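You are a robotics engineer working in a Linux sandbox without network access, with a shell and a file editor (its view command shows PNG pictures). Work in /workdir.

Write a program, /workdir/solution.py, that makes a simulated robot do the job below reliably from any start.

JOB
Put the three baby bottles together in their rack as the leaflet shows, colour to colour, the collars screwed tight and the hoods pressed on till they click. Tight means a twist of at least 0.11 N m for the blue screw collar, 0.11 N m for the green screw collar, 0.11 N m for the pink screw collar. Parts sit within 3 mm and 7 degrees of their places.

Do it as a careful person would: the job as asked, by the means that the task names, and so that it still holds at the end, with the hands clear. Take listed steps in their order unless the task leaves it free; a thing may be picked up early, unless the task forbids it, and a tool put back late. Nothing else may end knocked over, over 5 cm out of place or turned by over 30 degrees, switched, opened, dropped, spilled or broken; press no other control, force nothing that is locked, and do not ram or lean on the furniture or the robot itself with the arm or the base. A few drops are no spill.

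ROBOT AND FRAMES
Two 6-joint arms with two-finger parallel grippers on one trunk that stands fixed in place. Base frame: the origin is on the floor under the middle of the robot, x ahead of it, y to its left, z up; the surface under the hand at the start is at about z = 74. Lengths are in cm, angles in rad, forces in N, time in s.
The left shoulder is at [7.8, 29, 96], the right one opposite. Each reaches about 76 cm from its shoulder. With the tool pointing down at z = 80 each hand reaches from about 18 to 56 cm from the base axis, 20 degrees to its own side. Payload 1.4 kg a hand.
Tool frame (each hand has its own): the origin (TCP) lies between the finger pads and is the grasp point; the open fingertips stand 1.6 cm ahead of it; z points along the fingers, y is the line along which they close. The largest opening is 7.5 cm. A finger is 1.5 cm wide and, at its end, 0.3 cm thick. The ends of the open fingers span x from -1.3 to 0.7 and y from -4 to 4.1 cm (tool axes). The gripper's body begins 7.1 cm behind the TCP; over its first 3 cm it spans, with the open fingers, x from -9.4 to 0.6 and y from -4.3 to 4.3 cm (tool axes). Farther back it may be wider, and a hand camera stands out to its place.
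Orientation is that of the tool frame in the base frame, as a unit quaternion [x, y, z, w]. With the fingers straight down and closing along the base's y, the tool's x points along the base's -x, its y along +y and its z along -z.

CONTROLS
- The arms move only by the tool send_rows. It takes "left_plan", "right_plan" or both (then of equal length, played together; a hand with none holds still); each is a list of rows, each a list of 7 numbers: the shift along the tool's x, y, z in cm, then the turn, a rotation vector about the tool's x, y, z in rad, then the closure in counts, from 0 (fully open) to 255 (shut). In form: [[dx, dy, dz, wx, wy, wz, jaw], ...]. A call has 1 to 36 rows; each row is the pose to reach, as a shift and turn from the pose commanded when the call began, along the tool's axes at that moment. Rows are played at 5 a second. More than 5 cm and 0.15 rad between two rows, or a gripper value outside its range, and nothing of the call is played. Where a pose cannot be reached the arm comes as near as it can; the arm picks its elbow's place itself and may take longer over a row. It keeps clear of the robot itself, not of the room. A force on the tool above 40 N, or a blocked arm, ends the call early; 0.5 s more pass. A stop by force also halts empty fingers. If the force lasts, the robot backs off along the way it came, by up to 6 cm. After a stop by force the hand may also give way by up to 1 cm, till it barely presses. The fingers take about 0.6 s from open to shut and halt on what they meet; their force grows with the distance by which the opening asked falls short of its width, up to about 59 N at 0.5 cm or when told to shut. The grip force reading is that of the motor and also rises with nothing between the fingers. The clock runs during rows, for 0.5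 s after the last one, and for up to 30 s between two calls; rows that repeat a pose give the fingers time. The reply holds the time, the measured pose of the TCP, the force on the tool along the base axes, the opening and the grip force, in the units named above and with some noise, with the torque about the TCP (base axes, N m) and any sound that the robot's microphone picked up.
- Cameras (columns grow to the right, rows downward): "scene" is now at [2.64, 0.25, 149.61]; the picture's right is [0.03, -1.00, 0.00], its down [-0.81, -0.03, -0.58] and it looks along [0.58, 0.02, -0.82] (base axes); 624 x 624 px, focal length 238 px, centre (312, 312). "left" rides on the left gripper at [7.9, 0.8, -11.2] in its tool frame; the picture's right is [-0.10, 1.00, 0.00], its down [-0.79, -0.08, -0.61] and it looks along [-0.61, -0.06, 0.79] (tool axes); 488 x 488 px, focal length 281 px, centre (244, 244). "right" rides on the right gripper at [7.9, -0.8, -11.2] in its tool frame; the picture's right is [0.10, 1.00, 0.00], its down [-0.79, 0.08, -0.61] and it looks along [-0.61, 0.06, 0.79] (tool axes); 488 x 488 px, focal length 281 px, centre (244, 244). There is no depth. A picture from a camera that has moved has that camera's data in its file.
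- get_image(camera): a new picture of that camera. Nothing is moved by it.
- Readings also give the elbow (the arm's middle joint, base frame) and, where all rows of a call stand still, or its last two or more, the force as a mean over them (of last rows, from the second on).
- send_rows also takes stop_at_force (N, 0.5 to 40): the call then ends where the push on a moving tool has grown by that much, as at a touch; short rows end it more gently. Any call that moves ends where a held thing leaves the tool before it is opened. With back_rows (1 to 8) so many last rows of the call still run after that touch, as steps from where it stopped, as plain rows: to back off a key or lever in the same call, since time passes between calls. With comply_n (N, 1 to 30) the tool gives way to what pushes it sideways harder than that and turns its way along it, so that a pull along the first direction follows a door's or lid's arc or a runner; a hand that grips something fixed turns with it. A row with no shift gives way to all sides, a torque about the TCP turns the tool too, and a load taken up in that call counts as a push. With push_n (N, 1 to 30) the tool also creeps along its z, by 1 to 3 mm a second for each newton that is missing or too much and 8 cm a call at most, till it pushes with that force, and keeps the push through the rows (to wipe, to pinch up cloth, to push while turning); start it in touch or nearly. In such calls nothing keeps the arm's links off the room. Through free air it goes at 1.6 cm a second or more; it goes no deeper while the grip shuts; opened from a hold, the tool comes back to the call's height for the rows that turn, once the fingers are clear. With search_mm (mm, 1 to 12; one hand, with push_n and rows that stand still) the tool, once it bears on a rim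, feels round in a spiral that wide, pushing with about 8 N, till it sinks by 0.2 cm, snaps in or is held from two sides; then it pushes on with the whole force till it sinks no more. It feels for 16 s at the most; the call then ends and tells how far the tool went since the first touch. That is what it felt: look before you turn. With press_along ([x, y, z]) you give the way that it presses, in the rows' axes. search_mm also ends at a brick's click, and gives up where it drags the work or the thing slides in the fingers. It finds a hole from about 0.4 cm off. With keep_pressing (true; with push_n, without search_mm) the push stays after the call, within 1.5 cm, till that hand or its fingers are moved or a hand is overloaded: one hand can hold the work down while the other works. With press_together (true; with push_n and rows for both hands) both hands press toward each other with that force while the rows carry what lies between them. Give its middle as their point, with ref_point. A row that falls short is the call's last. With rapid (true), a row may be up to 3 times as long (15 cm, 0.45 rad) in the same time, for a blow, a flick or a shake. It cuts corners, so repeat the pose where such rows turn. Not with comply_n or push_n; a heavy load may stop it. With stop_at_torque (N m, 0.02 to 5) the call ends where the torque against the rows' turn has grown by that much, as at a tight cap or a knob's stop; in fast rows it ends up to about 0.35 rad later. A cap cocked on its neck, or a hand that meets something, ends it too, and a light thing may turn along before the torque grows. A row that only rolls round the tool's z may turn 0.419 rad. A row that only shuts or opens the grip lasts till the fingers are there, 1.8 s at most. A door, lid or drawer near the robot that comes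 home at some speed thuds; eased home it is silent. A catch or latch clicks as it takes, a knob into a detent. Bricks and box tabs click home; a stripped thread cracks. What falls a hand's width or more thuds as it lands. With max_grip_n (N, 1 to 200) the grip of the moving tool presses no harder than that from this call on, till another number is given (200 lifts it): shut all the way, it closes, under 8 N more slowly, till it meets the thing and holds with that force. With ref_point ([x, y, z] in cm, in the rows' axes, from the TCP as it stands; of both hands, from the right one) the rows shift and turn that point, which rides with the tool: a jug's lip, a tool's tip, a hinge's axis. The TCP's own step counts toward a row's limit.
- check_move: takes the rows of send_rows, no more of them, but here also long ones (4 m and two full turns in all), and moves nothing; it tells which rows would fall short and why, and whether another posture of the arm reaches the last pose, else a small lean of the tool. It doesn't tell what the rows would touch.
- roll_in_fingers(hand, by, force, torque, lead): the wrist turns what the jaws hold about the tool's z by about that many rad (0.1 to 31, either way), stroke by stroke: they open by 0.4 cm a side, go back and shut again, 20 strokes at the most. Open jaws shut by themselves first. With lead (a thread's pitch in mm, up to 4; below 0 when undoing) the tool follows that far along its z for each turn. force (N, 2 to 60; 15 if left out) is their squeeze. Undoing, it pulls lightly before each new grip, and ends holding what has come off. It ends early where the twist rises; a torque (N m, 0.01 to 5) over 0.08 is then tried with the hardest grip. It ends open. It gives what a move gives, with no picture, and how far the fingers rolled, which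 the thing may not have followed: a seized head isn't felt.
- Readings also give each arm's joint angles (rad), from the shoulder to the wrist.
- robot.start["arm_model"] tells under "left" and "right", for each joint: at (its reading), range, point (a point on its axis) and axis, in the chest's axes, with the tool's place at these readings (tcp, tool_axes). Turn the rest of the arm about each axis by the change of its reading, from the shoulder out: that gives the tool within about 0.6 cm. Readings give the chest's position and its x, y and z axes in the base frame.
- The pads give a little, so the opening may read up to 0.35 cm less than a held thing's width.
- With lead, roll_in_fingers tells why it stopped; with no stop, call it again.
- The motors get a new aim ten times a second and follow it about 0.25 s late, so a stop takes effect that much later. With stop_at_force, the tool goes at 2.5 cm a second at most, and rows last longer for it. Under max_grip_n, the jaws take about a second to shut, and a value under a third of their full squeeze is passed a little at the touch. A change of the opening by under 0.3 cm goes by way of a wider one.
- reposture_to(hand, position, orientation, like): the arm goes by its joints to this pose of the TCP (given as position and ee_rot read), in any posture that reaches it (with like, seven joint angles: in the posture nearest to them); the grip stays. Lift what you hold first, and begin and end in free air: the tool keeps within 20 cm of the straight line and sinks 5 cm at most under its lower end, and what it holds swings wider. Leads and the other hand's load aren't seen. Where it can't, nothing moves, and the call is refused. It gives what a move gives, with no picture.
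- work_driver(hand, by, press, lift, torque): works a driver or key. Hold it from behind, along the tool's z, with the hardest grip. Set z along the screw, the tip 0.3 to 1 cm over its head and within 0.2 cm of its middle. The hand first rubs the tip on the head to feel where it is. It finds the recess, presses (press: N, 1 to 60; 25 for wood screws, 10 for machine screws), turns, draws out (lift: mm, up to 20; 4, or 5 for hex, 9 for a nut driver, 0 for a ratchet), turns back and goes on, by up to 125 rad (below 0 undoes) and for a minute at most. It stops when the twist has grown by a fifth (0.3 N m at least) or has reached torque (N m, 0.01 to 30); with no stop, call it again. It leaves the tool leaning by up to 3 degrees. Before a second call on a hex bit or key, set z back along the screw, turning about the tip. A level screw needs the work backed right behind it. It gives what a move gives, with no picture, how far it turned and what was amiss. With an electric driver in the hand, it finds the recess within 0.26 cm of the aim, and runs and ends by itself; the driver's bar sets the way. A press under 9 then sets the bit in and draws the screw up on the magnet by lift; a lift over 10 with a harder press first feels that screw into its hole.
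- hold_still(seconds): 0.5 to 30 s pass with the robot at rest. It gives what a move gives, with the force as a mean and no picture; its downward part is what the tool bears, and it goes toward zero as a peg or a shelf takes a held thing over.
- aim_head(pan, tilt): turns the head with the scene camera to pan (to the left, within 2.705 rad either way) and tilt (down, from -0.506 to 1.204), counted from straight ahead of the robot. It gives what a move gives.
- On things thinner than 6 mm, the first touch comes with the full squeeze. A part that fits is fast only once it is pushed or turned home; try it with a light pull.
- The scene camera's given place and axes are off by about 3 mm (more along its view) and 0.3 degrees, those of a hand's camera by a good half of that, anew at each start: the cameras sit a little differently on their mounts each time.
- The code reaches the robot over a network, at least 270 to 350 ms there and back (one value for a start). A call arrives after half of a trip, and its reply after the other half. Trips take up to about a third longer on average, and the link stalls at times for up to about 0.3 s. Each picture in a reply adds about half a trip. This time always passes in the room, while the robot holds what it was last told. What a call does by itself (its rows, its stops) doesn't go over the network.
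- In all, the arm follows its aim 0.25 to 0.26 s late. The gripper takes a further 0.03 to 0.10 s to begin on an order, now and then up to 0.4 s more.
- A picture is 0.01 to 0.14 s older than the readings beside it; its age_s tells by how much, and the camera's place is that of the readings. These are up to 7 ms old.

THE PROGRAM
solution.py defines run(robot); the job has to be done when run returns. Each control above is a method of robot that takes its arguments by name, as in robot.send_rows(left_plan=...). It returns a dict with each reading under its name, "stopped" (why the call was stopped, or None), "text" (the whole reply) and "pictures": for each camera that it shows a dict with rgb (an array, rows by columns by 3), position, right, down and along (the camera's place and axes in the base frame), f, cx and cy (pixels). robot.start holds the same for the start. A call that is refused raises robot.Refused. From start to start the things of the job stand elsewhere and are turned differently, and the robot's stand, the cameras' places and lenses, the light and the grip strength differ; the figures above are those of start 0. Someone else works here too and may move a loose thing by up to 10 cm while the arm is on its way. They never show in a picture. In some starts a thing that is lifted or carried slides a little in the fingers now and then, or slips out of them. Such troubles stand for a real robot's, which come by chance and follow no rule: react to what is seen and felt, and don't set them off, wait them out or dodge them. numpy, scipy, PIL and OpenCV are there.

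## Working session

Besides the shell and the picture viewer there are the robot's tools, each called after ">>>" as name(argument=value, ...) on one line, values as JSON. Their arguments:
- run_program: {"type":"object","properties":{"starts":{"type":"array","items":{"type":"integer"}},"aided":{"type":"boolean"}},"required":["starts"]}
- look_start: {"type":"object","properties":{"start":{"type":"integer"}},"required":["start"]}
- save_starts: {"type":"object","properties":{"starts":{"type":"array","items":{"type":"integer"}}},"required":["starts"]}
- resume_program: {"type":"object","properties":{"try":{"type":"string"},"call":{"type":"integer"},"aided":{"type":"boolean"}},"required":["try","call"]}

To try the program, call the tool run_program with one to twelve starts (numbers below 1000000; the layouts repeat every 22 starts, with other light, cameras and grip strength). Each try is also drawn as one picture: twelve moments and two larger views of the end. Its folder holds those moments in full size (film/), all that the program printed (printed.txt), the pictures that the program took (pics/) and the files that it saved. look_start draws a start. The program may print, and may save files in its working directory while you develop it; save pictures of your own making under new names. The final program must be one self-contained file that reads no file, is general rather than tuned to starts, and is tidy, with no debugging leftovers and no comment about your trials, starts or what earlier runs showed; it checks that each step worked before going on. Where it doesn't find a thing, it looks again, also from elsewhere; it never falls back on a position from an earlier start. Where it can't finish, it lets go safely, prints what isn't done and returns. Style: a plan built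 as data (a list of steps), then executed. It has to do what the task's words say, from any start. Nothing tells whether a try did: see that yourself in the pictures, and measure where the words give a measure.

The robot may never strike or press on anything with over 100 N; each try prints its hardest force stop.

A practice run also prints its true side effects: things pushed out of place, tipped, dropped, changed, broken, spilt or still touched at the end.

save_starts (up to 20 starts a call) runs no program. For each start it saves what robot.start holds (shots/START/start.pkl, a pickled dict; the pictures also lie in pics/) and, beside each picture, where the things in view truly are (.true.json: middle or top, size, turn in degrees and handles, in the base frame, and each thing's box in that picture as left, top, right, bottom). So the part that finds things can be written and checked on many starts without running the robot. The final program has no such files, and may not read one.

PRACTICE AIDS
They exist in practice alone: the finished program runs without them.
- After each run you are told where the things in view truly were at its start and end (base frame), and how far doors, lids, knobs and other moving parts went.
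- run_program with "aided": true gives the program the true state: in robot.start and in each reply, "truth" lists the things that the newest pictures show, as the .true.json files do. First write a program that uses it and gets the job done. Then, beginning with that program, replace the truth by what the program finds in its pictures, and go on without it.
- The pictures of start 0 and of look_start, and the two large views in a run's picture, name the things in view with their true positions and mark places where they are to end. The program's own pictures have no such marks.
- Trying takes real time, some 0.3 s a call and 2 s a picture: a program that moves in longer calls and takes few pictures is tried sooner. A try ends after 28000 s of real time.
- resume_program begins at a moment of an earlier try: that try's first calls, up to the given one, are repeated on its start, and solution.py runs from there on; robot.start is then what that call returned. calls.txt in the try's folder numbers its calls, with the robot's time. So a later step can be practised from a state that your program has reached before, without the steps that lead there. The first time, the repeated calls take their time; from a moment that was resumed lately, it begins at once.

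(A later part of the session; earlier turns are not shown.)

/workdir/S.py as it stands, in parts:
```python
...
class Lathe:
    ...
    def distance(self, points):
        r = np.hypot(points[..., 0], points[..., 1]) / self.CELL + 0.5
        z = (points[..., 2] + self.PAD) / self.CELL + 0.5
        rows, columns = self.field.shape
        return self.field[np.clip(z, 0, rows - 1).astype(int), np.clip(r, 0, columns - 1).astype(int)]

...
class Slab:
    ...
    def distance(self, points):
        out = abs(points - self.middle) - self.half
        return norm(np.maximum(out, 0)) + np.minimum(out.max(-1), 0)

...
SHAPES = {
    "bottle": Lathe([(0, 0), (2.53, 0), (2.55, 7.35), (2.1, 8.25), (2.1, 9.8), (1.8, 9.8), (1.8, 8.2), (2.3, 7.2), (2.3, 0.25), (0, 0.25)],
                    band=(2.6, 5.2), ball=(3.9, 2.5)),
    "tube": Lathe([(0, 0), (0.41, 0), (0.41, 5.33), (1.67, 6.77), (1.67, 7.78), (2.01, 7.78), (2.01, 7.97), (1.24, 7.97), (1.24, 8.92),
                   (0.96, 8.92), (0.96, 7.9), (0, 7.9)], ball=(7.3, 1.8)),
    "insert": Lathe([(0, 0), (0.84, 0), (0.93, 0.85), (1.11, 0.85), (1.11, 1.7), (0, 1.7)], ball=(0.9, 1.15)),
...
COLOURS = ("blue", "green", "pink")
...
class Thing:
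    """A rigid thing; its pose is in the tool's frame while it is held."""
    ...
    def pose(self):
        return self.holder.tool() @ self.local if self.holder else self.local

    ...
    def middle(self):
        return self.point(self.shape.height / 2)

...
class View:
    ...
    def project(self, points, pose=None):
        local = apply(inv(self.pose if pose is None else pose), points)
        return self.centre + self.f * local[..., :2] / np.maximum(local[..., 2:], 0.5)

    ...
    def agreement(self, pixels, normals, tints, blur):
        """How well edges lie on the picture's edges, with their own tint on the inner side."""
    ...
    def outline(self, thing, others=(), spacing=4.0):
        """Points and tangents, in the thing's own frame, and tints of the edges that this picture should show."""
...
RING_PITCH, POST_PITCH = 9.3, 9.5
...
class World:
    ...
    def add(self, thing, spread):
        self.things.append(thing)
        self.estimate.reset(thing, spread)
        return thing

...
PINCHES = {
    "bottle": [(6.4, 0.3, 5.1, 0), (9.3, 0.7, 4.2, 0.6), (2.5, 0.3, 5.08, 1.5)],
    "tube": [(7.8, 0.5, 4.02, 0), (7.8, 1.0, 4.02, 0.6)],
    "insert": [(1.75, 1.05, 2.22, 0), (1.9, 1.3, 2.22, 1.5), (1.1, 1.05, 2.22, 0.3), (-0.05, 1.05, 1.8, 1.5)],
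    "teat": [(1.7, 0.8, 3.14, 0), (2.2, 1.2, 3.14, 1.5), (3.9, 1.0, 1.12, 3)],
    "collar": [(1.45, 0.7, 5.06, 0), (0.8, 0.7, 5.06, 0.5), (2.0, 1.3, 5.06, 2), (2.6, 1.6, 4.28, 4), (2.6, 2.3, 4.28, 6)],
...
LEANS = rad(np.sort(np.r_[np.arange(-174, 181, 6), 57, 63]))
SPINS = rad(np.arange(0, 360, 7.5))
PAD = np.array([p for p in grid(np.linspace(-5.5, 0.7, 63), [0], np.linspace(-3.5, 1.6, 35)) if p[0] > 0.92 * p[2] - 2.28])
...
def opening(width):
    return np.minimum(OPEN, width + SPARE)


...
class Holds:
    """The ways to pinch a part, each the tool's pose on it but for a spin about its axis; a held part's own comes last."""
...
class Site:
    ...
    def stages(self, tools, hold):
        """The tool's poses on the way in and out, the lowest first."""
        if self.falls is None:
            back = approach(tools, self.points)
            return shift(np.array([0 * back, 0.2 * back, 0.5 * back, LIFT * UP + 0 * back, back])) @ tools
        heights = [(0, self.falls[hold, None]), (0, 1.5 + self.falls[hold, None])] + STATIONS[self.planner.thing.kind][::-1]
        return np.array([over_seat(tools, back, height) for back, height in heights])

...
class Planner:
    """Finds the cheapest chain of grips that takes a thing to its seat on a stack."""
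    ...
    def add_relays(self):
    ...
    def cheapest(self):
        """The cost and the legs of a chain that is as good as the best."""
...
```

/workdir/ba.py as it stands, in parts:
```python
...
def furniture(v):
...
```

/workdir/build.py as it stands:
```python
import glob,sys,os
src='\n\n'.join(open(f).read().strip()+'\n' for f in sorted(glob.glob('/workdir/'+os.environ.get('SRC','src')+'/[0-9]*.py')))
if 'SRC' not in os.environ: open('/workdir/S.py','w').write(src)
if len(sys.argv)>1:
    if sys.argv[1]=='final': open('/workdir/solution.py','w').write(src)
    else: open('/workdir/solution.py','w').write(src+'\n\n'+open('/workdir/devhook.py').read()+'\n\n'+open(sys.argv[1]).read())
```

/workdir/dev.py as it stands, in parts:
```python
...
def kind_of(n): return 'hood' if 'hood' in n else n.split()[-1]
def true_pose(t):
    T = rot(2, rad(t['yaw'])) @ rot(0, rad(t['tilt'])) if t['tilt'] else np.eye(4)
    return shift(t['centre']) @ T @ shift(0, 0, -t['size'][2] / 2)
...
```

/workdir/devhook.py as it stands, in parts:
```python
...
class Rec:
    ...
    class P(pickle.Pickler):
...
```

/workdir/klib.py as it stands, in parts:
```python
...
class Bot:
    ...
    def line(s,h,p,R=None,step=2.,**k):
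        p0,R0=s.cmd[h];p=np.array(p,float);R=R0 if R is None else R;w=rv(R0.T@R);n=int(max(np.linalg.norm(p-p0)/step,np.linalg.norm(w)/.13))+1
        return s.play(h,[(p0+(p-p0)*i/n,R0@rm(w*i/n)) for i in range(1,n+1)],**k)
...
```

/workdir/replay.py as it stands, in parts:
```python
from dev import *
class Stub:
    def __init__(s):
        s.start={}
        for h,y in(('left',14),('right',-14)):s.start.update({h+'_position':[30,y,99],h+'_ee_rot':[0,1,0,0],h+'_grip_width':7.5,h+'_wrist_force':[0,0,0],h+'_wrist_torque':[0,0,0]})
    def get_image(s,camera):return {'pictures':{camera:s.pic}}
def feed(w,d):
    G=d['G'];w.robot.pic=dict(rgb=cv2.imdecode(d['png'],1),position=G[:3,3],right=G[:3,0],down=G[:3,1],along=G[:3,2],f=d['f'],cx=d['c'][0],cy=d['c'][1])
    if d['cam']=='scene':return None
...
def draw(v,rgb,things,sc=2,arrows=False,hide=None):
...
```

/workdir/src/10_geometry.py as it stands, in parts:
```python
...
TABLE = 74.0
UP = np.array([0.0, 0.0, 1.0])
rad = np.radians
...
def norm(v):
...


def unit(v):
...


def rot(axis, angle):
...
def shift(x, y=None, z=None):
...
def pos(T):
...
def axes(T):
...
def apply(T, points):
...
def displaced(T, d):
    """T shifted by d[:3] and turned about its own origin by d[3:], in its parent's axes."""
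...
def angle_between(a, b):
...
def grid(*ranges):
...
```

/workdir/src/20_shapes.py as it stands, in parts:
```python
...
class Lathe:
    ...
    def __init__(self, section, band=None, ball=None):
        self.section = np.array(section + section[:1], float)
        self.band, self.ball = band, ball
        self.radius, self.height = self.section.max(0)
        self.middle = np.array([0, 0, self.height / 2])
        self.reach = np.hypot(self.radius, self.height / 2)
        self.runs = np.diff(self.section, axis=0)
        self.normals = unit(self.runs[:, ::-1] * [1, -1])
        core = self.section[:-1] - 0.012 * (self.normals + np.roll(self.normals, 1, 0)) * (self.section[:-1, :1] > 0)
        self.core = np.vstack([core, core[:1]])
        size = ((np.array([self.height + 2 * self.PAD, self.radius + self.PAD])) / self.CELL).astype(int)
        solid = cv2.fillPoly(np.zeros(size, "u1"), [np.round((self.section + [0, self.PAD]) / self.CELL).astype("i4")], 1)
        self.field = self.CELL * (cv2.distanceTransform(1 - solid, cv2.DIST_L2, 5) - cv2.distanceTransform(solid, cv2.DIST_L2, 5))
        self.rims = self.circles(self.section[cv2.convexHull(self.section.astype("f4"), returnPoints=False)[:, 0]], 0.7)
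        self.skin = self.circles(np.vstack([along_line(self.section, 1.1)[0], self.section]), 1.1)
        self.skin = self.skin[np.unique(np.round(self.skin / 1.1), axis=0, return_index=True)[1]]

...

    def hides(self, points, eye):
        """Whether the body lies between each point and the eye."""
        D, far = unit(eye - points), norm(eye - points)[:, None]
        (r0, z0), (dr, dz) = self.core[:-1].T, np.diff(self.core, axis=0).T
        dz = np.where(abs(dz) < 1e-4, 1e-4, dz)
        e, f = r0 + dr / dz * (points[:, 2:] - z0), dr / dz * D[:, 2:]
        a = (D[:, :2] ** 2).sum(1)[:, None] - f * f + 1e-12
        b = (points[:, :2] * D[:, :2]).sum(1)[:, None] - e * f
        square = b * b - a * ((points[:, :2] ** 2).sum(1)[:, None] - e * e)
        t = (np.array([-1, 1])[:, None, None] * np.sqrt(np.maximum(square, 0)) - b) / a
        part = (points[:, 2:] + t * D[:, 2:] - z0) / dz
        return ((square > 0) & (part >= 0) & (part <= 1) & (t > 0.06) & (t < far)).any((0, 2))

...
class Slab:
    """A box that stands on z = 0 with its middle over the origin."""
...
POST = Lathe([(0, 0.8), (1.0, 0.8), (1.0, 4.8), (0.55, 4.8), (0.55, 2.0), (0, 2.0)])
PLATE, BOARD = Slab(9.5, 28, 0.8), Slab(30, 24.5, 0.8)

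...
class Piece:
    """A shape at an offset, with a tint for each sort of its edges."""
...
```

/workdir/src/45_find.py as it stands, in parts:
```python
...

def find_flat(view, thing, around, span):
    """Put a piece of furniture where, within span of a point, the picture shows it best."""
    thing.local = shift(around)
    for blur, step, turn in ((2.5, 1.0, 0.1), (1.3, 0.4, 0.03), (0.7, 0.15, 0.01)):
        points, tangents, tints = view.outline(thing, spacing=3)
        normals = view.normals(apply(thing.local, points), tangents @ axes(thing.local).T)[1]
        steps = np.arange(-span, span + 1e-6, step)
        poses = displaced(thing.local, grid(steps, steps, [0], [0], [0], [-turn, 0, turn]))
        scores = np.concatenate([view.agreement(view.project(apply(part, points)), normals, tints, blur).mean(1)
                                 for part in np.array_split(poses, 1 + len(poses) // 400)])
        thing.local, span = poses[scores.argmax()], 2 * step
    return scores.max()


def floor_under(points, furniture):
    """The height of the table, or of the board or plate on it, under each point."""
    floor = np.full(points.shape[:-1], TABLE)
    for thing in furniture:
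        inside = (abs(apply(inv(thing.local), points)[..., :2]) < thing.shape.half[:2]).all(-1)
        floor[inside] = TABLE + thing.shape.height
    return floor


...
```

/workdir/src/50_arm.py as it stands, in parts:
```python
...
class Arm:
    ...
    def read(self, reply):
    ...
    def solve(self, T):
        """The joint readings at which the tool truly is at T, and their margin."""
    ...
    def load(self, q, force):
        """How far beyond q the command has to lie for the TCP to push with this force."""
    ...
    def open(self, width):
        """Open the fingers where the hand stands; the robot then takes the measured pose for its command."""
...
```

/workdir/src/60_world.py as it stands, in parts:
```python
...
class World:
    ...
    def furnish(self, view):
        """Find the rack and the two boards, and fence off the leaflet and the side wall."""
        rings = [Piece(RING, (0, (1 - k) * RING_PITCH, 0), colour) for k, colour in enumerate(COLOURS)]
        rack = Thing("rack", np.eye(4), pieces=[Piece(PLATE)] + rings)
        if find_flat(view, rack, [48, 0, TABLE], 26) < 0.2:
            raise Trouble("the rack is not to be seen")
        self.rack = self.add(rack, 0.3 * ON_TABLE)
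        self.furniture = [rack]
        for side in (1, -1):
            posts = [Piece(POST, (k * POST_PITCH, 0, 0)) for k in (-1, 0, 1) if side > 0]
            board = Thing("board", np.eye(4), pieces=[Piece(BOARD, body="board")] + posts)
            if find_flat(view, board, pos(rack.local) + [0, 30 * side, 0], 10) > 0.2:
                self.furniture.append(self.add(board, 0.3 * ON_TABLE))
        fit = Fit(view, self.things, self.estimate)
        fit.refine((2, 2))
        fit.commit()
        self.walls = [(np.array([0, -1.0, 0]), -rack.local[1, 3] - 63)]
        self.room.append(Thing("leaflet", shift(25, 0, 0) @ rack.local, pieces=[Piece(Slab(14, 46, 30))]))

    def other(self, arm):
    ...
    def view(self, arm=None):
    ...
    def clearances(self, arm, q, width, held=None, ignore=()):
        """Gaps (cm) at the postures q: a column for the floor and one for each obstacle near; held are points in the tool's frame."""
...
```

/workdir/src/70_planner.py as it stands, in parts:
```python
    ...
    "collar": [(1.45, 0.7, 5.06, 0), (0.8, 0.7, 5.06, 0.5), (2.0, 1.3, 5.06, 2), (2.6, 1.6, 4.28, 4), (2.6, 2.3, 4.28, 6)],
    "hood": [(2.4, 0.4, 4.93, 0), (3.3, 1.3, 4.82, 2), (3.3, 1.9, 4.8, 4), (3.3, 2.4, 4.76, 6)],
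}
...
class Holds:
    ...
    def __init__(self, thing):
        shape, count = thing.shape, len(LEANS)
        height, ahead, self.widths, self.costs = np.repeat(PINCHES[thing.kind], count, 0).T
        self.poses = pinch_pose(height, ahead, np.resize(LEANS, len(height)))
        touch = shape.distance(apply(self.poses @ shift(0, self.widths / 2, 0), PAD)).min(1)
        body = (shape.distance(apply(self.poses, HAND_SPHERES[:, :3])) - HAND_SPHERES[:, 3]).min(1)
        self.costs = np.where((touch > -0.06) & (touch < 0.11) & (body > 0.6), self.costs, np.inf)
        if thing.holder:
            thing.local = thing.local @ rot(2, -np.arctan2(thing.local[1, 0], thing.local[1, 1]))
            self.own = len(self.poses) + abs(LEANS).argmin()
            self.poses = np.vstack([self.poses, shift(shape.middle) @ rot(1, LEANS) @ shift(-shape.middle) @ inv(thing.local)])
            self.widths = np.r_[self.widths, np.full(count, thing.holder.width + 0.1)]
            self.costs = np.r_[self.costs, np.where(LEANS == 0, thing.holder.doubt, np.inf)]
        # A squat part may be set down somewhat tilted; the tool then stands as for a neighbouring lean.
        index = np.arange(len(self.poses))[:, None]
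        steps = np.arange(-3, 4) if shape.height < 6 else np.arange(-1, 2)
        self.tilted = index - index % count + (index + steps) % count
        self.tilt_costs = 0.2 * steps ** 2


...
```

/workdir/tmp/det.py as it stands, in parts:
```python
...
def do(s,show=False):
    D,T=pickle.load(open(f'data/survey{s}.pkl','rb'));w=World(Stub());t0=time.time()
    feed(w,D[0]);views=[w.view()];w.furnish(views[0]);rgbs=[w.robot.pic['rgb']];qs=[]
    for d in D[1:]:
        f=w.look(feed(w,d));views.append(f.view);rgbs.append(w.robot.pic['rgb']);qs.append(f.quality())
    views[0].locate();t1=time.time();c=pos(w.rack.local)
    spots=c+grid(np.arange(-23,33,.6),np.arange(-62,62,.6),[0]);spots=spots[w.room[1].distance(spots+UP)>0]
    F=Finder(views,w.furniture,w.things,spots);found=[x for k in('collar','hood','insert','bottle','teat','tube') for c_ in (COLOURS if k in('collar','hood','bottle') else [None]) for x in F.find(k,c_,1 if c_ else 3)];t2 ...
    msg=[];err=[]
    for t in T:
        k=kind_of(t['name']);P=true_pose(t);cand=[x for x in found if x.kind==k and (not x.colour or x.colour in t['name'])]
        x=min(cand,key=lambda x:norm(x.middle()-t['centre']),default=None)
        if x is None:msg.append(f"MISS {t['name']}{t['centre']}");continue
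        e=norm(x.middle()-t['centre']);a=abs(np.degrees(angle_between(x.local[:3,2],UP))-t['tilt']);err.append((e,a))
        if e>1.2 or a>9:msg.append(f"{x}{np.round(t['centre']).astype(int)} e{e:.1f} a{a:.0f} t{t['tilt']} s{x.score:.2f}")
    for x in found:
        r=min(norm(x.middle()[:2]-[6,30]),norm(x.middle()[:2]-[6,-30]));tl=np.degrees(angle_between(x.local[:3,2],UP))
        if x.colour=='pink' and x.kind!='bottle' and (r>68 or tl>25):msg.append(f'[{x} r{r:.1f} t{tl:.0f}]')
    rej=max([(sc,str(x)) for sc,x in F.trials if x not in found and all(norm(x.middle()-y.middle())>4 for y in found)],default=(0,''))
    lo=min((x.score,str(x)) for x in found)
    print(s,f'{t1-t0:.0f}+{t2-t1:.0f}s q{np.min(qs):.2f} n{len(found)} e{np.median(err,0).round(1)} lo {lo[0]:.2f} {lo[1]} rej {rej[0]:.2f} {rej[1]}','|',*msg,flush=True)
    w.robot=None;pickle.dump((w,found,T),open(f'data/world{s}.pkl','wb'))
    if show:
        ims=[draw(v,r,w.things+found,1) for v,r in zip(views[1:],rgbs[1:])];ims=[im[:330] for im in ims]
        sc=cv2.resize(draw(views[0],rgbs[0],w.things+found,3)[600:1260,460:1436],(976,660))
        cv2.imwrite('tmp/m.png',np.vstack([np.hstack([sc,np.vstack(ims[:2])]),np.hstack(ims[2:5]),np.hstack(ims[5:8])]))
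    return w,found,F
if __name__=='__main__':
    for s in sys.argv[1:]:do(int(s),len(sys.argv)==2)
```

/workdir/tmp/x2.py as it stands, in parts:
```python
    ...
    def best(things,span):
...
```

```bash
cd /workdir && cat > tmp/pl.py <<'E'
from replay import *
import time
H={"bottle":0,"tube":2.0,"insert":10.07,"teat":9.97,"collar":8.65,"hood":10.6}
def do(s,verbose=False):
    w,found,T=pickle.load(open(f'data/world{s}.pkl','rb'));t0=time.time()
    for t in found:
        tr=[x for x in T if kind_of(x['name'])==t.kind and norm(t.middle()-x['centre'])<1.5]
        if tr and t.kind=='insert' and abs(np.degrees(angle_between(t.local[:3,2],UP))-tr[0]['tilt'])>90:t.local=true_pose(tr[0])
        w.add(t,np.full(6,.1))
    stacks={c:[] for c in COLOURS};out=[]
    seat=lambda k,c:shift(pos(w.rack.local@shift(0,(1-COLOURS.index(c))*RING_PITCH,0.8+H[k])))
    for k in H:
        for c in COLOURS:
            cand=[t for t in found if t.kind==k and not t.seated and t.colour in(None,c)]
            if not cand:out.append(f'NONE {k}');continue
            if len(cand)>1:
                free=[x for x in COLOURS if not any(t.kind==k for t in stacks[x])]
                M=np.array([[min(Planner(w,t,seat(k,x),stacks[x]).cheapest()[0],15) for t in cand] for x in free])
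                i,j=linear_sum_assignment(M);t=cand[j[list(i).index(free.index(c))]] if free.index(c) in i else cand[0]
            else:t=cand[0]
            t1=time.time();P=Planner(w,t,seat(k,c),stacks[c]);cost,legs=P.cheapest();d=cost
            if cost>7:P.add_relays();cost,legs=P.cheapest()
            desc=' '.join(f"{l.arm.name[0]}{np.degrees(np.arctan2(-l.grip[2,0],-l.grip[2,2])):.0f}"+(f'd{l.doubt:g}' if l.doubt else '')+(f'f{l.fall:.1f}' if l.final and l.fall else '') for l in legs)
            if verbose or len(legs)!=1 or cost>8:out.append(f'{t}{t.middle()[:2].round().astype(int)}t{np.degrees(angle_between(t.local[:3,2],UP)):.0f}>{c[0]} {d:.0f}/{cost:.1f} [{desc}] {time.time()-t1:.0f}s')
            t.local=seat(k,c);t.seated=True;stacks[c].append(t)
    print(s,f'{time.time()-t0:.0f}s',*out,sep='\n   ',flush=True)
for s in sys.argv[1:]:do(int(s),len(sys.argv)==2)
E
python3 build.py; time python3 tmp/pl.py 0
```

```text
0
   6s
   blue bottle[49 47]t0>b 0/0.1 [l12] 0s
   green bottle[77 30]t0>g 1/1.1 [l60] 0s
   pink bottle[37 -4]t2>p 0/0.0 [r12] 0s
   tube[33 43]t81>b inf/inf [] 0s
   tube[36 37]t86>g 2/2.1 [l63f1.3] 0s
   tube[48 34]t79>p 2/2.0 [l78f1.0] 0s
   insert[43 20]t0>b 0/0.1 [l18] 0s
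   insert[53 26]t6>g 1/0.5 [l30f0.1] 0s
   insert[35 20]t0>p 0/0.4 [r24] 0s
   teat[62 -8]t0>b 1/0.6 [r36] 0s
   teat[ 46 -21]t0>g 0/0.3 [r24] 0s
   teat[ 36 -40]t0>p 0/0.2 [r18] 0s
   blue collar[ 45 -52]t0>b 2/1.5 [r36] 0s
   green collar[ 46 -32]t0>g 1/1.3 [r30] 0s
   pink collar[ 39 -12]t0>p 1/0.9 [r18] 0s
   blue hood[ 45 -41]t0>b 5/4.5 [r42d2] 0s
   green hood[ 62 -35]t1>g 4/4.3 [r30d2] 0s
   pink hood[ 75 -56]t0>p 11/11.0 [r63d4] 0s
real	0m6.088s
user	0m6.241s
sys	0m0.352s
```

```bash
cd /workdir && cat > tmp/h.py <<'E'
from dev import *
for k in SHAPES:
    t=Thing(k,np.eye(4),'blue');h=Holds(t);n=len(LEANS)
    touch=t.shape.distance(apply(h.poses@shift(0,h.widths/2,0),PAD)).min(1).reshape(-1,n)
    for p,c,tc in zip(PINCHES[k],h.costs.reshape(-1,n),touch):
        print(f'{k:7}',f'{str(p):24}',''.join(('#' if np.isfinite(x) else '-' if y<-.06 else '+' if y>.11 else 'b')+('|' if l==0 or abs(l)==rad(90) else '') for x,y,l in zip(c,tc,LEANS)),tc[[29,34,39]])
E
python3 tmp/h.py
```

```text
bottle  (6.4, 0.3, 5.1, 0)       bbbbbbbbbb#####|###############|#################|########bbbbbbb [-0.05 -0.05 -0.05]
bottle  (9.3, 0.7, 4.2, 0.6)     ---------------|----------#####|####---##########|#####---------- [-0.05 -0.07 -0.05]
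bottle  (2.5, 0.3, 5.08, 1.5)    ###############|########bbbbbbb|bbbbbbbbbbb######|############### [-0.05 -0.05 -0.05]
tube    (7.8, 0.5, 4.02, 0)      bbbbbbb########|###############|#################|############bbb [-0.05 -0.05 -0.05]
tube    (7.8, 1.0, 4.02, 0.6)    bbbbbbb########|###############|#################|############bbb [-0.05 -0.05 -0.05]
insert  (1.75, 1.05, 2.22, 0)    ###############|###############|#################|############### [-0.05 -0.05 -0.05]
insert  (1.9, 1.3, 2.22, 1.5)    ###############|###############|#################|############### [-0.05 -0.05 -0.05]
insert  (1.1, 1.05, 2.22, 0.3)   ###############|###############|#################|############### [-0.05 -0.05 -0.05]
insert  (-0.05, 1.05, 1.8, 1.5)  ####-----------|---------------|-----------------|----------##### [-0.25 -0.25 -0.25]
teat    (1.7, 0.8, 3.14, 0)      ---------------|----###########|#################|####----------- [-0.05 -0.05 -0.05]
teat    (2.2, 1.2, 3.14, 1.5)    ---------------|###############|#################|######--------- [-0.05 -0.05 -0.05]
teat    (3.9, 1.0, 1.12, 3)      ---------------|---------------|-----------------|--------------- [-0.1  -0.18 -0.27]
collar  (1.45, 0.7, 5.06, 0)     ###############|###############|#################|############### [-0.05 -0.05 -0.05]
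collar  (0.8, 0.7, 5.06, 0.5)    ###############|###############|#################|############### [-0.05 -0.05 -0.05]
collar  (2.0, 1.3, 5.06, 2)      ###############|###############|#################|############### [-0.05 -0.05 -0.05]
collar  (2.6, 1.6, 4.28, 4)      ---------------|-----##########|#################|--------------- [ 0.05 -0.05 -0.05]
collar  (2.6, 2.3, 4.28, 6)      ---------------|-###+++++++++++|++++++++++++#####|--------------- [0.75 0.36 0.15]
hood    (2.4, 0.4, 4.93, 0)      ---------------|---------------|-----------------|--------------- [-0.1 -0.1 -0.1]
hood    (3.3, 1.3, 4.82, 2)      ---------------|-------########|#######----------|--------------- [-0.05 -0.05 -0.1 ]
hood    (3.3, 1.9, 4.8, 4)       ---------------|###############|################-|--------------- [0.1  0.07 0.05]
hood    (3.3, 2.4, 4.76, 6)      -----------####|##+++++++++++++|++++++++++++++###|###------------ [0.22 0.2  0.18]
```

```bash
cd /workdir && python3 - <<'E'
p='/workdir/src/20_shapes.py';s=open(p).read()
s=s.replace("""        self.rims = self""","""        self.girths = self.CELL * (solid * np.arange(size[1])).max(1)
        self.rims = self""")
s=s.replace('''    def hides(self, points, eye):''','''    def breadth(self, points):
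        """How far the body extends along y, to either side, at points of its xz plane."""
        girth = self.girths[np.clip((points[..., 2] + self.PAD) / self.CELL + 0.5, 0, len(self.girths) - 1).astype(int)]
        return np.sqrt(np.maximum(girth ** 2 - points[..., 0] ** 2, 0))

    def hides(self, points, eye):''')
open(p,'w').write(s)
p='/workdir/src/70_planner.py';s=open(p).read()
s=s.replace("""        touch = shape.distance(apply(self.poses @ shift(0, self.widths / 2, 0), PAD)).min(1)
""","""        misfit = abs(2 * shape.breadth(apply(self.poses, PAD)).max(1) - self.widths)
""").replace("(touch > -0.06) & (touch < 0.11) & (body > 0.6)","(misfit < 0.16) & (body > 0.6)")
s=s.replace("(3.9, 1.0, 1.12, 3)","(4.1, 1.2, 1.15, 3)").replace("(3.3, 1.3, 4.82, 2), (3.3, 1.9, 4.8, 4), (3.3, 2.4, 4.76, 6)","(3.3, 1.3, 4.85, 2), (3.3, 1.9, 4.8, 4), (3.1, 2.4, 4.7, 6)")
open(p,'w').write(s)
E
cat > tmp/h.py <<'E'
from dev import *
for k in SHAPES:
    t=Thing(k,np.eye(4),'blue');h=Holds(t);n=len(LEANS)
    touch=(2*t.shape.breadth(apply(h.poses,PAD)).max(1)-h.widths).reshape(-1,n)
    for p,c,tc in zip(PINCHES[k],h.costs.reshape(-1,n),touch):
        print(f'{k:7}',f'{str(p):24}',''.join(('#' if np.isfinite(x) else '-' if y<-.16 else '+' if y>.16 else 'b')+('|' if l==0 or abs(l)==rad(90) else '') for x,y,l in zip(c,tc,LEANS)),tc[[29,34,39]])
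E
python3 build.py; python3 tmp/h.py;  (python3 tmp/pl.py $(seq 0 2 21) > tmp/a.txt 2>&1 & python3 tmp/pl.py $(seq 1 2 21) > tmp/b.txt 2>&1; wait); cat tmp/a.txt tmp/b.txt
```

```text
bottle  (6.4, 0.3, 5.1, 0)       bbbbbbbbbb#####|###############|#################|########bbbbbbb [ 0. -0. -0.]
bottle  (9.3, 0.7, 4.2, 0.6)     +++++++++++++++|+++++##########|#################|######+++++++++ [0.   0.09 0.  ]
bottle  (2.5, 0.3, 5.08, 1.5)    ###############|########bbbbbbb|bbbbbbbbbbb######|############### [0.02 0.02 0.02]
tube    (7.8, 0.5, 4.02, 0)      bbbbbbb########|###############|#################|############bbb [-0.02 -0.02 -0.02]
tube    (7.8, 1.0, 4.02, 0.6)    bbbbbbb########|###############|#################|############bbb [-0.02 -0.02 -0.02]
insert  (1.75, 1.05, 2.22, 0)    ###############|###############|#################|############### [-0.02 -0.02 -0.02]
insert  (1.9, 1.3, 2.22, 1.5)    ###############|###############|#################|############### [-0.02 -0.02 -0.02]
insert  (1.1, 1.05, 2.22, 0.3)   ###############|###############|#################|############### [-0.02 -0.02 -0.02]
insert  (-0.05, 1.05, 1.8, 1.5)  ######++++#####|###++++++++++++|+++++++++++++++++|++++++++++##### [0.4 0.4 0.4]
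teat    (1.7, 0.8, 3.14, 0)      +++++++++++++++|++++###########|#################|####+++++++++++ [-0.04 -0.04 -0.04]
teat    (2.2, 1.2, 3.14, 1.5)    +++++++++++++++|+##############|#################|######+++++++++ [-0.04 -0.04 -0.04]
teat    (4.1, 1.2, 1.15, 3)      +++++++++++++++|++++++#########|#################|####+++++++++++ [-0.05 -0.05  0.05]
collar  (1.45, 0.7, 5.06, 0)     ###############|###############|#################|############### [0.04 0.04 0.04]
collar  (0.8, 0.7, 5.06, 0.5)    ###############|###############|#################|############### [0.04 0.04 0.04]
collar  (2.0, 1.3, 5.06, 2)      ###############|###############|#################|############### [0.04 0.04 0.04]
collar  (2.6, 1.6, 4.28, 4)      +++++++++++++++|+++++#########-|#################|+++++++++++++++ [-4.28  0.02  0.02]
collar  (2.6, 2.3, 4.28, 6)      +++++++++++++++|++#------------|-----------------|+++++++++++++++ [-4.28 -4.28 -0.34]
hood    (2.4, 0.4, 4.93, 0)      ###############|###############|#################|############### [0.07 0.07 0.07]
hood    (3.3, 1.3, 4.85, 2)      ###############|###############|#################|############### [-0.05 -0.05  0.05]
hood    (3.3, 1.9, 4.8, 4)       +++++++++++####|########-------|------###########|########+++++++ [-0.2  -0.17 -0.07]
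hood    (3.1, 2.4, 4.7, 6)       ++++++++++#####|#--------------|---------------##|#####++++++++++ [-0.3  -0.27 -0.24]
Traceback (most recent call last):
  File "/workdir/tmp/pl.py", line 27, in <module>
    for s in sys.argv[1:]:do(int(s),len(sys.argv)==2)
                          ~~^^^^^^^^^^^^^^^^^^^^^^^^^
  File "/workdir/tmp/pl.py", line 21, in do
    t1=time.time();P=Planner(w,t,seat(k,c),stacks[c]);cost,legs=P.cheapest();d=cost
                     ~~~~~~~^^^^^^^^^^^^^^^^^^^^^^^^^
  File "/workdir/S.py", line 1344, in __init__
    self.world, self.thing, self.stack, self.holds = world, thing, stack, Holds(thing)
                                                                          ~~~~~^^^^^^^
  File "/workdir/S.py", line 1277, in __init__
    misfit = abs(2 * shape.breadth(apply(self.poses, PAD)).max(1) - self.widths)
                     ~~~~~~~~~~~~~^^^^^^^^^^^^^^^^^^^^^^^^
  File "/workdir/S.py", line 214, in breadth
    girth = self.girths[np.clip((points[..., 2] + self.PAD) / self.CELL + 0.5, 0, len(self.girths) - 1).astype(int)]
            ^^^^^^^^^^^
AttributeError: 'Lathe' object has no attribute 'girths'
Traceback (most recent call last):
  File "/workdir/tmp/pl.py", line 27, in <module>
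    for s in sys.argv[1:]:do(int(s),len(sys.argv)==2)
                          ~~^^^^^^^^^^^^^^^^^^^^^^^^^
  File "/workdir/tmp/pl.py", line 21, in do
    t1=time.time();P=Planner(w,t,seat(k,c),stacks[c]);cost,legs=P.cheapest();d=cost
                     ~~~~~~~^^^^^^^^^^^^^^^^^^^^^^^^^
  File "/workdir/S.py", line 1344, in __init__
    self.world, self.thing, self.stack, self.holds = world, thing, stack, Holds(thing)
                                                                          ~~~~~^^^^^^^
  File "/workdir/S.py", line 1277, in __init__
    misfit = abs(2 * shape.breadth(apply(self.poses, PAD)).max(1) - self.widths)
                     ~~~~~~~~~~~~~^^^^^^^^^^^^^^^^^^^^^^^^
  File "/workdir/S.py", line 214, in breadth
    girth = self.girths[np.clip((points[..., 2] + self.PAD) / self.CELL + 0.5, 0, len(self.girths) - 1).astype(int)]
            ^^^^^^^^^^^
AttributeError: 'Lathe' object has no attribute 'girths'
```

```bash
cd /workdir && python3 - <<'E'
p='/workdir/tmp/pl.py';s=open(p).read()
s=s.replace("    for t in found:\n","    for t in found:\n        t.shape=t.pieces[0].shape=SHAPES[t.kind]\n")
open(p,'w').write(s)
E
(python3 tmp/pl.py $(seq 0 2 21) > tmp/a.txt 2>&1 & python3 tmp/pl.py $(seq 1 2 21) > tmp/b.txt 2>&1; wait); cat tmp/a.txt tmp/b.txt | paste -sd' ' | sed 's/ \([0-9]\+\)    \([0-9]\+s\)/\n\1 \2/g; s/    / | /g'
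```

```text
0 | 6s | tube[33 43]t81>b inf/inf [] 1s | pink hood[ 75 -56]t0>p 11/10.2 [r63d4 r18] 0s
2 5s | green hood[ 79 -35]t0>g 12/11.5 [r60d4 r30] 1s
4 6s
6 10s | tube[22 25]t85>g inf/inf [] 1s
8 5s
10 7s | tube[26 21]t81>b inf/6.4 [l-96d0.6 l72f1.1] 1s
12 5s | blue bottle[72 21]t91>b inf/inf [] 0s | tube[69 10]t78>p inf/inf [] 0s
14 6s
16 5s
18 5s | green hood[ 81 -21]t0>g inf/inf [] 0s
20 5s | pink bottle[72 38]t90>p inf/inf [] 0s
1 6s | NONE tube | teat[ 73 -36]t0>b inf/inf [] 0s
3 7s | tube[35 29]t79>b 8/8.0 [l-78d0.6f1.4] 1s
5 6s | tube[66 39]t79>b inf/inf [] 0s | green hood[ 76 -54]t0>g 12/10.7 [r63d4 r24] 0s
7 6s | green bottle[72 37]t90>g inf/inf [] 0s | tube[60 15]t84>p inf/6.6 [l120 l72f1.1] 0s | insert[63 45]t177>g inf/13.4 [l156d1.5 l84] 1s | green collar[ 79 -45]t0>g inf/inf [] 0s
9 7s | tube[ 61 -13]t79>p 10/9.6 [r-78d0.6f1.4] 0s
11 7s | blue bottle[67 19]t90>b inf/5.9 [l126 r-48] 0s | insert[29 36]t180>p inf/11.9 [l156d1.5 l84] 1s
13 7s | tube[42 29]t79>b inf/inf [] 1s | tube[59 14]t86>p inf/6.3 [l126 l72f1.1] 0s
15 7s | green bottle[72 28]t90>g inf/8.7 [l138d1.5 r78d0.6] 0s | tube[53 25]t79>g inf/inf [] 1s
17 7s | pink bottle[33 42]t91>p inf/5.0 [l96 r66] 1s
19 5s | blue hood[ 79 -39]t0>b 12/11.3 [r63d4 l18] 0s
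21 6s | tube[52 20]t79>g inf/inf [] 1s
```

```bash
cd /workdir && cat > tmp/why.py <<'E'
from replay import *
def world(s):
    w,found,T=pickle.load(open(f'data/world{s}.pkl','rb'))
    for t in found:t.shape=t.pieces[0].shape=SHAPES[t.kind];w.add(t,np.full(6,.1))
    return w,found
def why(s,kind,x,y):
    w,found=world(s);t=min((t for t in found if t.kind==kind),key=lambda t:norm(t.middle()[:2]-[x,y]))
    order=list(SHAPES);w.things=[o for o in w.things if o.kind not in order or order.index(o.kind)>=order.index(kind)]
    P=Planner(w,t,shift(pos(w.rack.local)+[0,0,2.8]),[]);st=P.sites[1];h=P.holds
    ax=t.local[:3,2];out=t.middle()-w.arms[int(y<0)].base
    print(s,t,t.middle(),'axis',ax,'vs out %.0f'%np.degrees(angle_between(ax*[1,1,0],out*[1,1,0])),'near',[(str(o),(o.middle()-t.middle())[:2].round(1).tolist()) for o in found if o is not t and o in w.things and norm(o.middle()-t.middle())<9],'board',pos(w.furniture[1].local)[:2])
    ks,hs=np.nonzero(np.isfinite(st.costs+h.costs));rows=[]
    for k,i in zip(ks,hs):
        arm=w.arms[k];sp=st.bounds[k,i].argmin();T=st.stages((st.pose@rot(2,SPINS[sp])@h.poses[i])[None],None)[:,0];q=arm.solve(T)[0]
        keep=w.things;best=(9,'')
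        for o in keep+[None]:
            if o is t:continue
            w.things=[o] if o else [];g=w.clearances(arm,q,opening(h.widths[i]));best=min(best,(g.min(),f'{o}@{g.min(1).argmin()}')) if o else (best if best[0]<g.min()-1e-6 else (g.min(),f'room@{g.min(1).argmin()}'))
        w.things=keep
        rows.append(f'{arm.name[0]}p{i//len(LEANS)} {np.degrees(LEANS[i%len(LEANS)]):.0f}:{best[0]:.1f}{best[1]}')
    print('   ',len(rows),rows[::1+len(rows)//10])
if __name__=='__main__':
  for a in [(0,'tube',33,43),(6,'tube',22,25),(12,'tube',69,10),(5,'tube',66,39),(13,'tube',42,29),(15,'tube',53,25),(21,'tube',52,20),(12,'bottle',72,21),(20,'bottle',72,38),(7,'bottle',72,37),(1,'teat',73,-36),(7,'collar',79,-45),(18,'hood',81,-21)]:why(*a)
E
python3 tmp/why.py
```

```text
0 tube [33.03 42.81 75.46] axis [0.9  0.39 0.16] vs out 2 near [('tube', [2.5, -5.8])] board [46.47 27.34]
    33 ['lp0 54:-0.2tube@0', 'lp0 66:-0.1tube@0', 'lp0 90:-0.2tube@0', 'lp0 114:-0.3tube@0', 'lp1 54:-0.1tube@0', 'lp1 66:-0.1tube@0', 'lp1 90:-0.2tube@0', 'lp1 114:-0.3tube@0', 'lp1 138:-0.8tube@1']
6 tube [21.78 24.88 75.68] axis [-0.67 -0.74  0.1 ] vs out 114 near [] board [38.71 28.16]
    75 ['lp0 -120:-2.2board@0', 'lp0 -72:-5.5room@0', 'lp0 54:-8.7room@4', 'lp0 90:-5.8room@0', 'lp1 -96:-1.4room@0', 'lp1 -48:-8.2room@1', 'lp1 63:-8.0room@2', 'lp1 108:-2.3room@0', 'rp0 -36:-8.9room@4', 'rp1 -42:-8.2room@2']
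12 tube [68.67  9.93 75.31] axis [-0.09  0.98  0.2 ] vs out 113 near [] board [48.74 13.51]
    0 []
5 tube [65.92 38.52 75.33] axis [-0.08 -0.98  0.19] vs out 103 near [] board [49.08 23.65]
    35 ['lp0 -84:-0.4board@0', 'lp0 -60:-0.4board@0', 'lp0 72:-0.4room@0', 'lp1 -78:-0.3board@0', 'lp1 -54:-0.4board@0', 'lp1 -30:-0.3board@0', 'lp1 57:-0.3board@0', 'lp1 72:-0.4board@0', 'lp1 102:-0.3board@0']
13 tube [41.9  28.73 76.11] axis [-0.45 -0.87  0.2 ] vs out 115 near [] board [47.59 28.58]
    70 ['lp0 -114:-0.3board@0', 'lp0 -66:-0.2board@0', 'lp0 -18:-1.3insert@0', 'lp0 66:-0.2board@0', 'lp1 -108:-0.2board@0', 'lp1 -60:-0.2board@2', 'lp1 36:-0.2board@0', 'lp1 72:-0.2board@0', 'rp0 -18:-0.4board@0']
15 tube [53.04 24.55 76.11] axis [-0.51 -0.84  0.2 ] vs out 115 near [('insert', [-2.2, -6.8])] board [48.5  23.94]
    66 ['lp0 -114:-0.5board@1', 'lp0 -72:-0.4board@0', 'lp0 -30:-0.6board@0', 'lp0 57:-0.3board@0', 'lp0 90:-0.5board@0', 'lp1 -84:-0.2board@0', 'lp1 -42:-0.2board@0', 'lp1 48:-0.2board@0', 'lp1 78:-0.2board@0', 'rp1 -30:-0.4board@0']
21 tube [52.23 20.19 76.11] axis [-0.83  0.52  0.2 ] vs out 160 near [('insert', [6.6, 2.1])] board [42.81 23.2 ]
    24 ['lp0 -90:-0.2board@0', 'lp0 -72:-0.2board@0', 'lp0 -54:-0.2board@0', 'lp0 -36:-0.2board@0', 'lp1 -90:-0.2board@1', 'lp1 -72:-0.2board@0', 'lp1 -54:-0.2board@0', 'lp1 -36:-0.2board@0']
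12 blue bottle [72.18 21.13 76.56] axis [ 1.   -0.03 -0.01] vs out 6 near [] board [48.74 13.51]
    4 ['lp0 138:0.2room@0', 'lp2 132:0.7room@0', 'lp2 138:1.2room@0', 'lp2 144:0.7board@0']
20 pink bottle [71.74 38.45 76.55] axis [ 1.   -0.03  0.  ] vs out 9 near [] board [48.81 33.02]
    5 ['lp0 138:0.7room@0', 'lp2 126:0.6room@0', 'lp2 132:1.1room@0', 'lp2 138:1.2room@0', 'lp2 144:0.5board@0']
7 green bottle [72.27 37.1  76.55] axis [1.  0.1 0. ] vs out 1 near [] board [48.65 28.89]
    4 ['lp0 138:1.2room@0', 'lp2 132:1.1room@0', 'lp2 138:1.2room@0', 'lp2 144:0.5board@0']
1 teat [ 73.21 -36.18  76.36] axis [0. 0. 1.] vs out 5 near [] board [48.19 18.58]
    10 ['rp0 48:-3.9room@2', 'rp1 48:-3.9room@2', 'rp1 57:-4.6room@0', 'rp2 54:-3.8room@0', 'rp2 60:-3.5room@0']
7 green collar [ 79.23 -44.91  75.28] axis [0. 0. 1.] vs out 12 near [] board [48.65 28.89]
    0 []
18 green hood [ 80.96 -20.62  76.4 ] axis [0. 0. 1.] vs out 90 near [] board [48.36 33.66]
    0 []
```

```bash
cd /workdir && python3 - <<'E'
import json,glob
names=set()
for f in glob.glob('shots/*/pics/*.true.json'):
    d=json.load(open(f));d=d if isinstance(d,list) else d.get('things',d)
    for t in d:names.add(t['name'])
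print(names)
from replay import *
ims=[]
for s in (1,0,7,12,18,5):
    w,found,T=pickle.load(open(f'data/world{s}.pkl','rb'));D,_=pickle.load(open(f'data/survey{s}.pkl','rb'));w.robot=Stub()
    feed(w,D[0]);v=w.view();rgb=w.robot.pic['rgb'];c=pos(w.rack.local)
    X,Y=np.meshgrid(np.arange(50,-25,-.2),np.arange(50,-50,-.2),indexing='ij')
    P=c+np.stack([X,Y,0*X],-1);im=cv2.remap(rgb[...,::-1].copy(),v.project(P.reshape(-1,3)).reshape(P.shape[:2]+(2,)).astype('f4'),None,cv2.INTER_CUBIC)
    for x in(18,25,32):cv2.line(im,(135,int((50-x)/.2)),(140,int((50-x)/.2)),(0,0,255));cv2.line(im,(360,int((50-x)/.2)),(365,int((50-x)/.2)),(0,0,255))
    cv2.putText(im,str(s),(5,20),0,.7,(0,255,255));ims.append(im)
cv2.imwrite('tmp/m.png',np.vstack([np.hstack(ims[:3]),np.hstack(ims[3:])]))
E
```

```text
{'bottle rack', 'green baby bottle', 'vent tube', 'blue screw collar', 'blue baby bottle', 'green screw collar', 'pink teat hood', 'bottle teat', 'pink screw collar', 'bottle board', 'vent insert', 'pink baby bottle', 'green teat hood', 'blue teat hood'}
```

View /workdir/tmp/m.png

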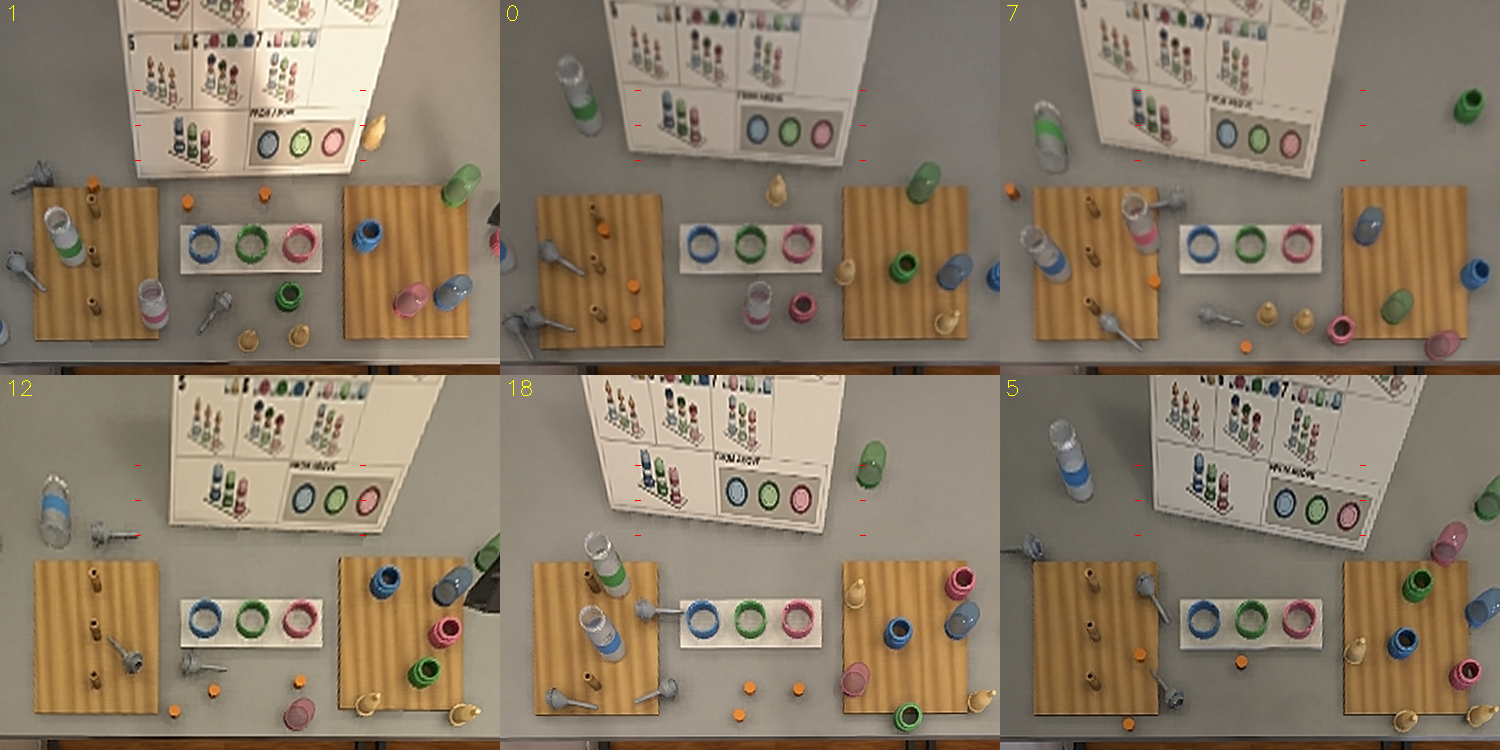

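```bash
cd /workdir && cat > tmp/lf.py <<'E'
from replay import *
ims=[]
for s in (1,0,7,12,18,5):
    w,found,T=pickle.load(open(f'data/world{s}.pkl','rb'));D,_=pickle.load(open(f'data/survey{s}.pkl','rb'));w.robot=Stub()
    feed(w,D[0]);v=w.view();rgb=w.robot.pic['rgb'];c=pos(w.rack.local)
    g=cv2.resize(rgb.mean(2).astype('f4'),None,fx=4,fy=4,interpolation=cv2.INTER_CUBIC);p=(v.project((c+[35,0,0])[None])[0]*4).astype(int)
    sub=g[p[1]-40:p[1]+40,p[0]-80:p[0]+80];th=np.percentile(sub,80)*.86
    m=cv2.morphologyEx((g>th).astype('u1'),cv2.MORPH_CLOSE,np.ones((15,15)));n,l=cv2.connectedComponents(m);m=(l==np.bincount(l[p[1]-40:p[1]+40,p[0]-80:p[0]+80].ravel())[1:].argmax()+1).astype('u1')
    h=cv2.convexHull(cv2.findNonZero(m));q=cv2.approxPolyDP(h,25,True)[:,0]/4-.375
    if len(q)!=4:print(s,q);continue
    q=q[np.argsort(-q[:,1])];b=q[:2][np.argsort(q[:2,0])];t=q[2:][np.argsort(q[2:,0])]
    ray=lambda p:np.c_[(p-v.centre)/v.f,[1,1]]@axes(v.pose).T
    B=v.eye+ray(b)*((74.5-v.eye[2])/ray(b)[:,2:]);u=unit(B[0]-B[1]);R=ray(t)
    # top edge is as long as the bottom one and level
    zs=np.arange(80,115,.1);L=[norm(np.diff(v.eye+R*((z-v.eye[2])/R[:,2:]),axis=0))[0] for z in zs];z=zs[abs(np.array(L)-norm(B[0]-B[1])).argmin()];Tp=v.eye+R*((z-v.eye[2])/R[:,2:]);d=Tp.mean(0)-B.mean(0)
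    print(s,'foot',B.mean(0)-c,'W %.1f head %.1f H %.1f lean %.1f'%(norm(B[0]-B[1]),np.degrees(np.arctan2(-u[0],u[1])),norm(d),np.degrees(angle_between(d,UP))),'side',d@u)
    ims.append(cv2.resize(rgb[p[1]//4-90:p[1]//4+50,p[0]//4-90:p[0]//4+90,::-1],None,fx=2.5,fy=2.5,interpolation=cv2.INTER_CUBIC))
cv2.imwrite('tmp/m.png',np.hstack(ims[:3]))
E
python3 tmp/lf.py
```

```text
1 [[484.62  66.62]
 [485.38  90.88]
 [449.62 176.88]
 [396.88 274.88]
 [351.62 275.38]
 [278.38 204.62]
 [288.88  88.62]
 [310.12  59.88]
 [469.12  59.62]]
0 [[623.38 168.88]
 [361.12 277.12]
 [260.88 270.88]
 [204.62   4.38]
 [623.38  -0.38]]
7 foot [17.67  8.9   0.5 ] W 41.8 head -9.8 H 30.1 lean 29.2 side -0.04123761181339022
12 foot [19.15 -4.86  0.5 ] W 42.0 head -2.5 H 30.0 lean 28.8 side -0.041662051009682455
18 foot [20.67  6.69  0.5 ] W 41.9 head -6.8 H 30.2 lean 28.1 side -0.1980728855203577
5 [[623.38  -0.38]
 [623.38 135.62]
 [397.12 272.88]
 [278.12 254.62]
 [282.38 160.12]
 [358.12  -0.38]]
```

```bash
cd /workdir && python3 - <<'E'
p='/workdir/src/45_find.py';s=open(p).read()
a=s.index('def find_flat');b=s.index('def floor_under')
s=s[:a]+'''def find_flat(view, thing, span, turn_span=0.1):
    """Slide and turn a piece of furniture, within these spans, to where the picture shows it best."""
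    for blur, step, turn in ((2.5, 1.0, 0.07), (1.3, 0.4, 0.025), (0.7, 0.15, 0.008)):
        points, tangents, tints = view.outline(thing, spacing=3)
        normals = view.normals(apply(thing.local, points), tangents @ axes(thing.local).T)[1]
        steps, turns = (size * np.arange(-round(limit / size), round(limit / size) + 1) for size, limit in ((step, span), (turn, turn_span)))
        poses = displaced(thing.local, grid(steps, steps, [0], [0], [0], turns))
        scores = np.concatenate([view.agreement(view.project(apply(part, points)), normals, tints, blur).mean(1)
                                 for part in np.array_split(poses, 1 + len(poses) // 400)])
        thing.local, span, turn_span = poses[scores.argmax()], 2 * step, turn
    return scores.max()


'''+s[b:]
open(p,'w').write(s)
p='/workdir/src/20_shapes.py';s=open(p).read()
s=s.replace("PLATE, BOARD = Slab(9.5, 28, 0.8), Slab(30, 24.5, 0.8)","PLATE, BOARD, LEAFLET = Slab(9.5, 28, 0.8), Slab(30, 24.5, 0.8), Slab(30, 42, 0.5)")
open(p,'w').write(s)
p='/workdir/src/60_world.py';s=open(p).read()
s=s.replace('''        rack = Thing("rack", np.eye(4), pieces=[Piece(PLATE)] + rings)
        if find_flat(view, rack, [48, 0, TABLE], 26) < 0.2:''','''        rack = Thing("rack", shift(48, 0, TABLE), pieces=[Piece(PLATE)] + rings)
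        if find_flat(view, rack, 26) < 0.2:''')
s=s.replace('''            board = Thing("board", np.eye(4), pieces=[Piece(BOARD, body="board")] + posts)
            if find_flat(view, board, pos(rack.local) + [0, 30 * side, 0], 10) > 0.2:''','''            board = Thing("board", rack.local @ shift(0, 30 * side, 0), pieces=[Piece(BOARD, body="board")] + posts)
            if find_flat(view, board, 10) > 0.2:''')
s=s.replace('''        self.room.append(Thing("leaflet", shift(25, 0, 0) @ rack.local, pieces=[Piece(Slab(14, 46, 30))]))
''','''        self.leaflet = Thing("leaflet", rack.local @ shift(19.5, 0, 0.2) @ rot(1, rad(-61)) @ shift(15, 0, 0), pieces=[Piece(LEAFLET)])
        self.score = find_flat(view, self.leaflet, 14, 0.35)
        self.room.append(self.leaflet)
''')
s=s.replace('"""Find the rack and the two boards, and fence off the leaflet and the side wall."""','"""Find the rack, the two boards and the leaflet, and fence off the side wall."""')
open(p,'w').write(s)
E
python3 build.py; cat > tmp/lf.py <<'E'
from replay import *
ims=[]
for s in range(22):
    D,_=pickle.load(open(f'data/survey{s}.pkl','rb'));w=World(Stub());feed(w,D[0]);v=w.view();w.furnish(v);rgb=w.robot.pic['rgb'];c=pos(w.rack.local)
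    L=w.leaflet.local;print(s,(pos(L@shift(-15,0,0))-c).round(1),'%.0f %.2f'%(np.degrees(np.arctan2(-L[0,1],L[1,1])),w.score),end='; ')
    p=(v.project((c+[25,0,0])[None])[0]).astype(int)
    ims.append(draw(v,rgb,[w.leaflet],2)[2*p[1]-170:2*p[1]+50,2*p[0]-150:2*p[0]+150][::1,::1])
    w0,found,T=pickle.load(open(f'data/world{s}.pkl','rb'));w.robot=None;w.arms=w0.arms;pickle.dump((w,found,T),open(f'data/world{s}.pkl','wb'))
ims+=[ims[0]*0]*2
cv2.imwrite('tmp/m.png',cv2.resize(np.vstack([np.hstack(ims[i:i+6]) for i in range(0,24,6)]),None,fx=.85,fy=.85,interpolation=cv2.INTER_AREA))
E
python3 tmp/lf.py
```

```text
0 [18.7  2.8  0.2] -5 0.81; 1 [15.1  1.4  0.2] 2 0.80; 2 [19.3 -4.2  0.2] -0 0.83; 3 [16.6  2.4  0.2] -0 0.81; 4 [ 17.4 -12.2   0.2] 6 0.82; 5 [19.1 -1.8  0.2] -11 0.77; 6 [17.7 -1.9  0.2] 4 0.85; 7 [18.   8.8  0.2] -10 0.83; 8 [20.2  2.2  0.2] -12 0.77; 9 [16.4  8.8  0.2] -2 0.82; 10 [20.5 -1.9  0.2] -3 0.83; 11 [20.8 -6.2  0.2] 7 0.76; 12 [19.3 -4.9  0.2] -2 0.82; 13 [19.3  6.5  0.2] 5 0.83; 14 [16.1 -0.   0.2] -0 0.82; 15 [18.3  3.1  0.2] -4 0.80; 16 [19.5  4.1  0.2] -6 0.81; 17 [20.5  8.6  0.2] 6 0.84; 18 [20.9  6.6  0.2] -7 0.82; 19 [17.1 -4.9  0.2] 1 0.77; 20 [19.1  0.9  0.2] 0 0.86; 21 [19.4 -8.4  0.2] 3 0.69; 
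```

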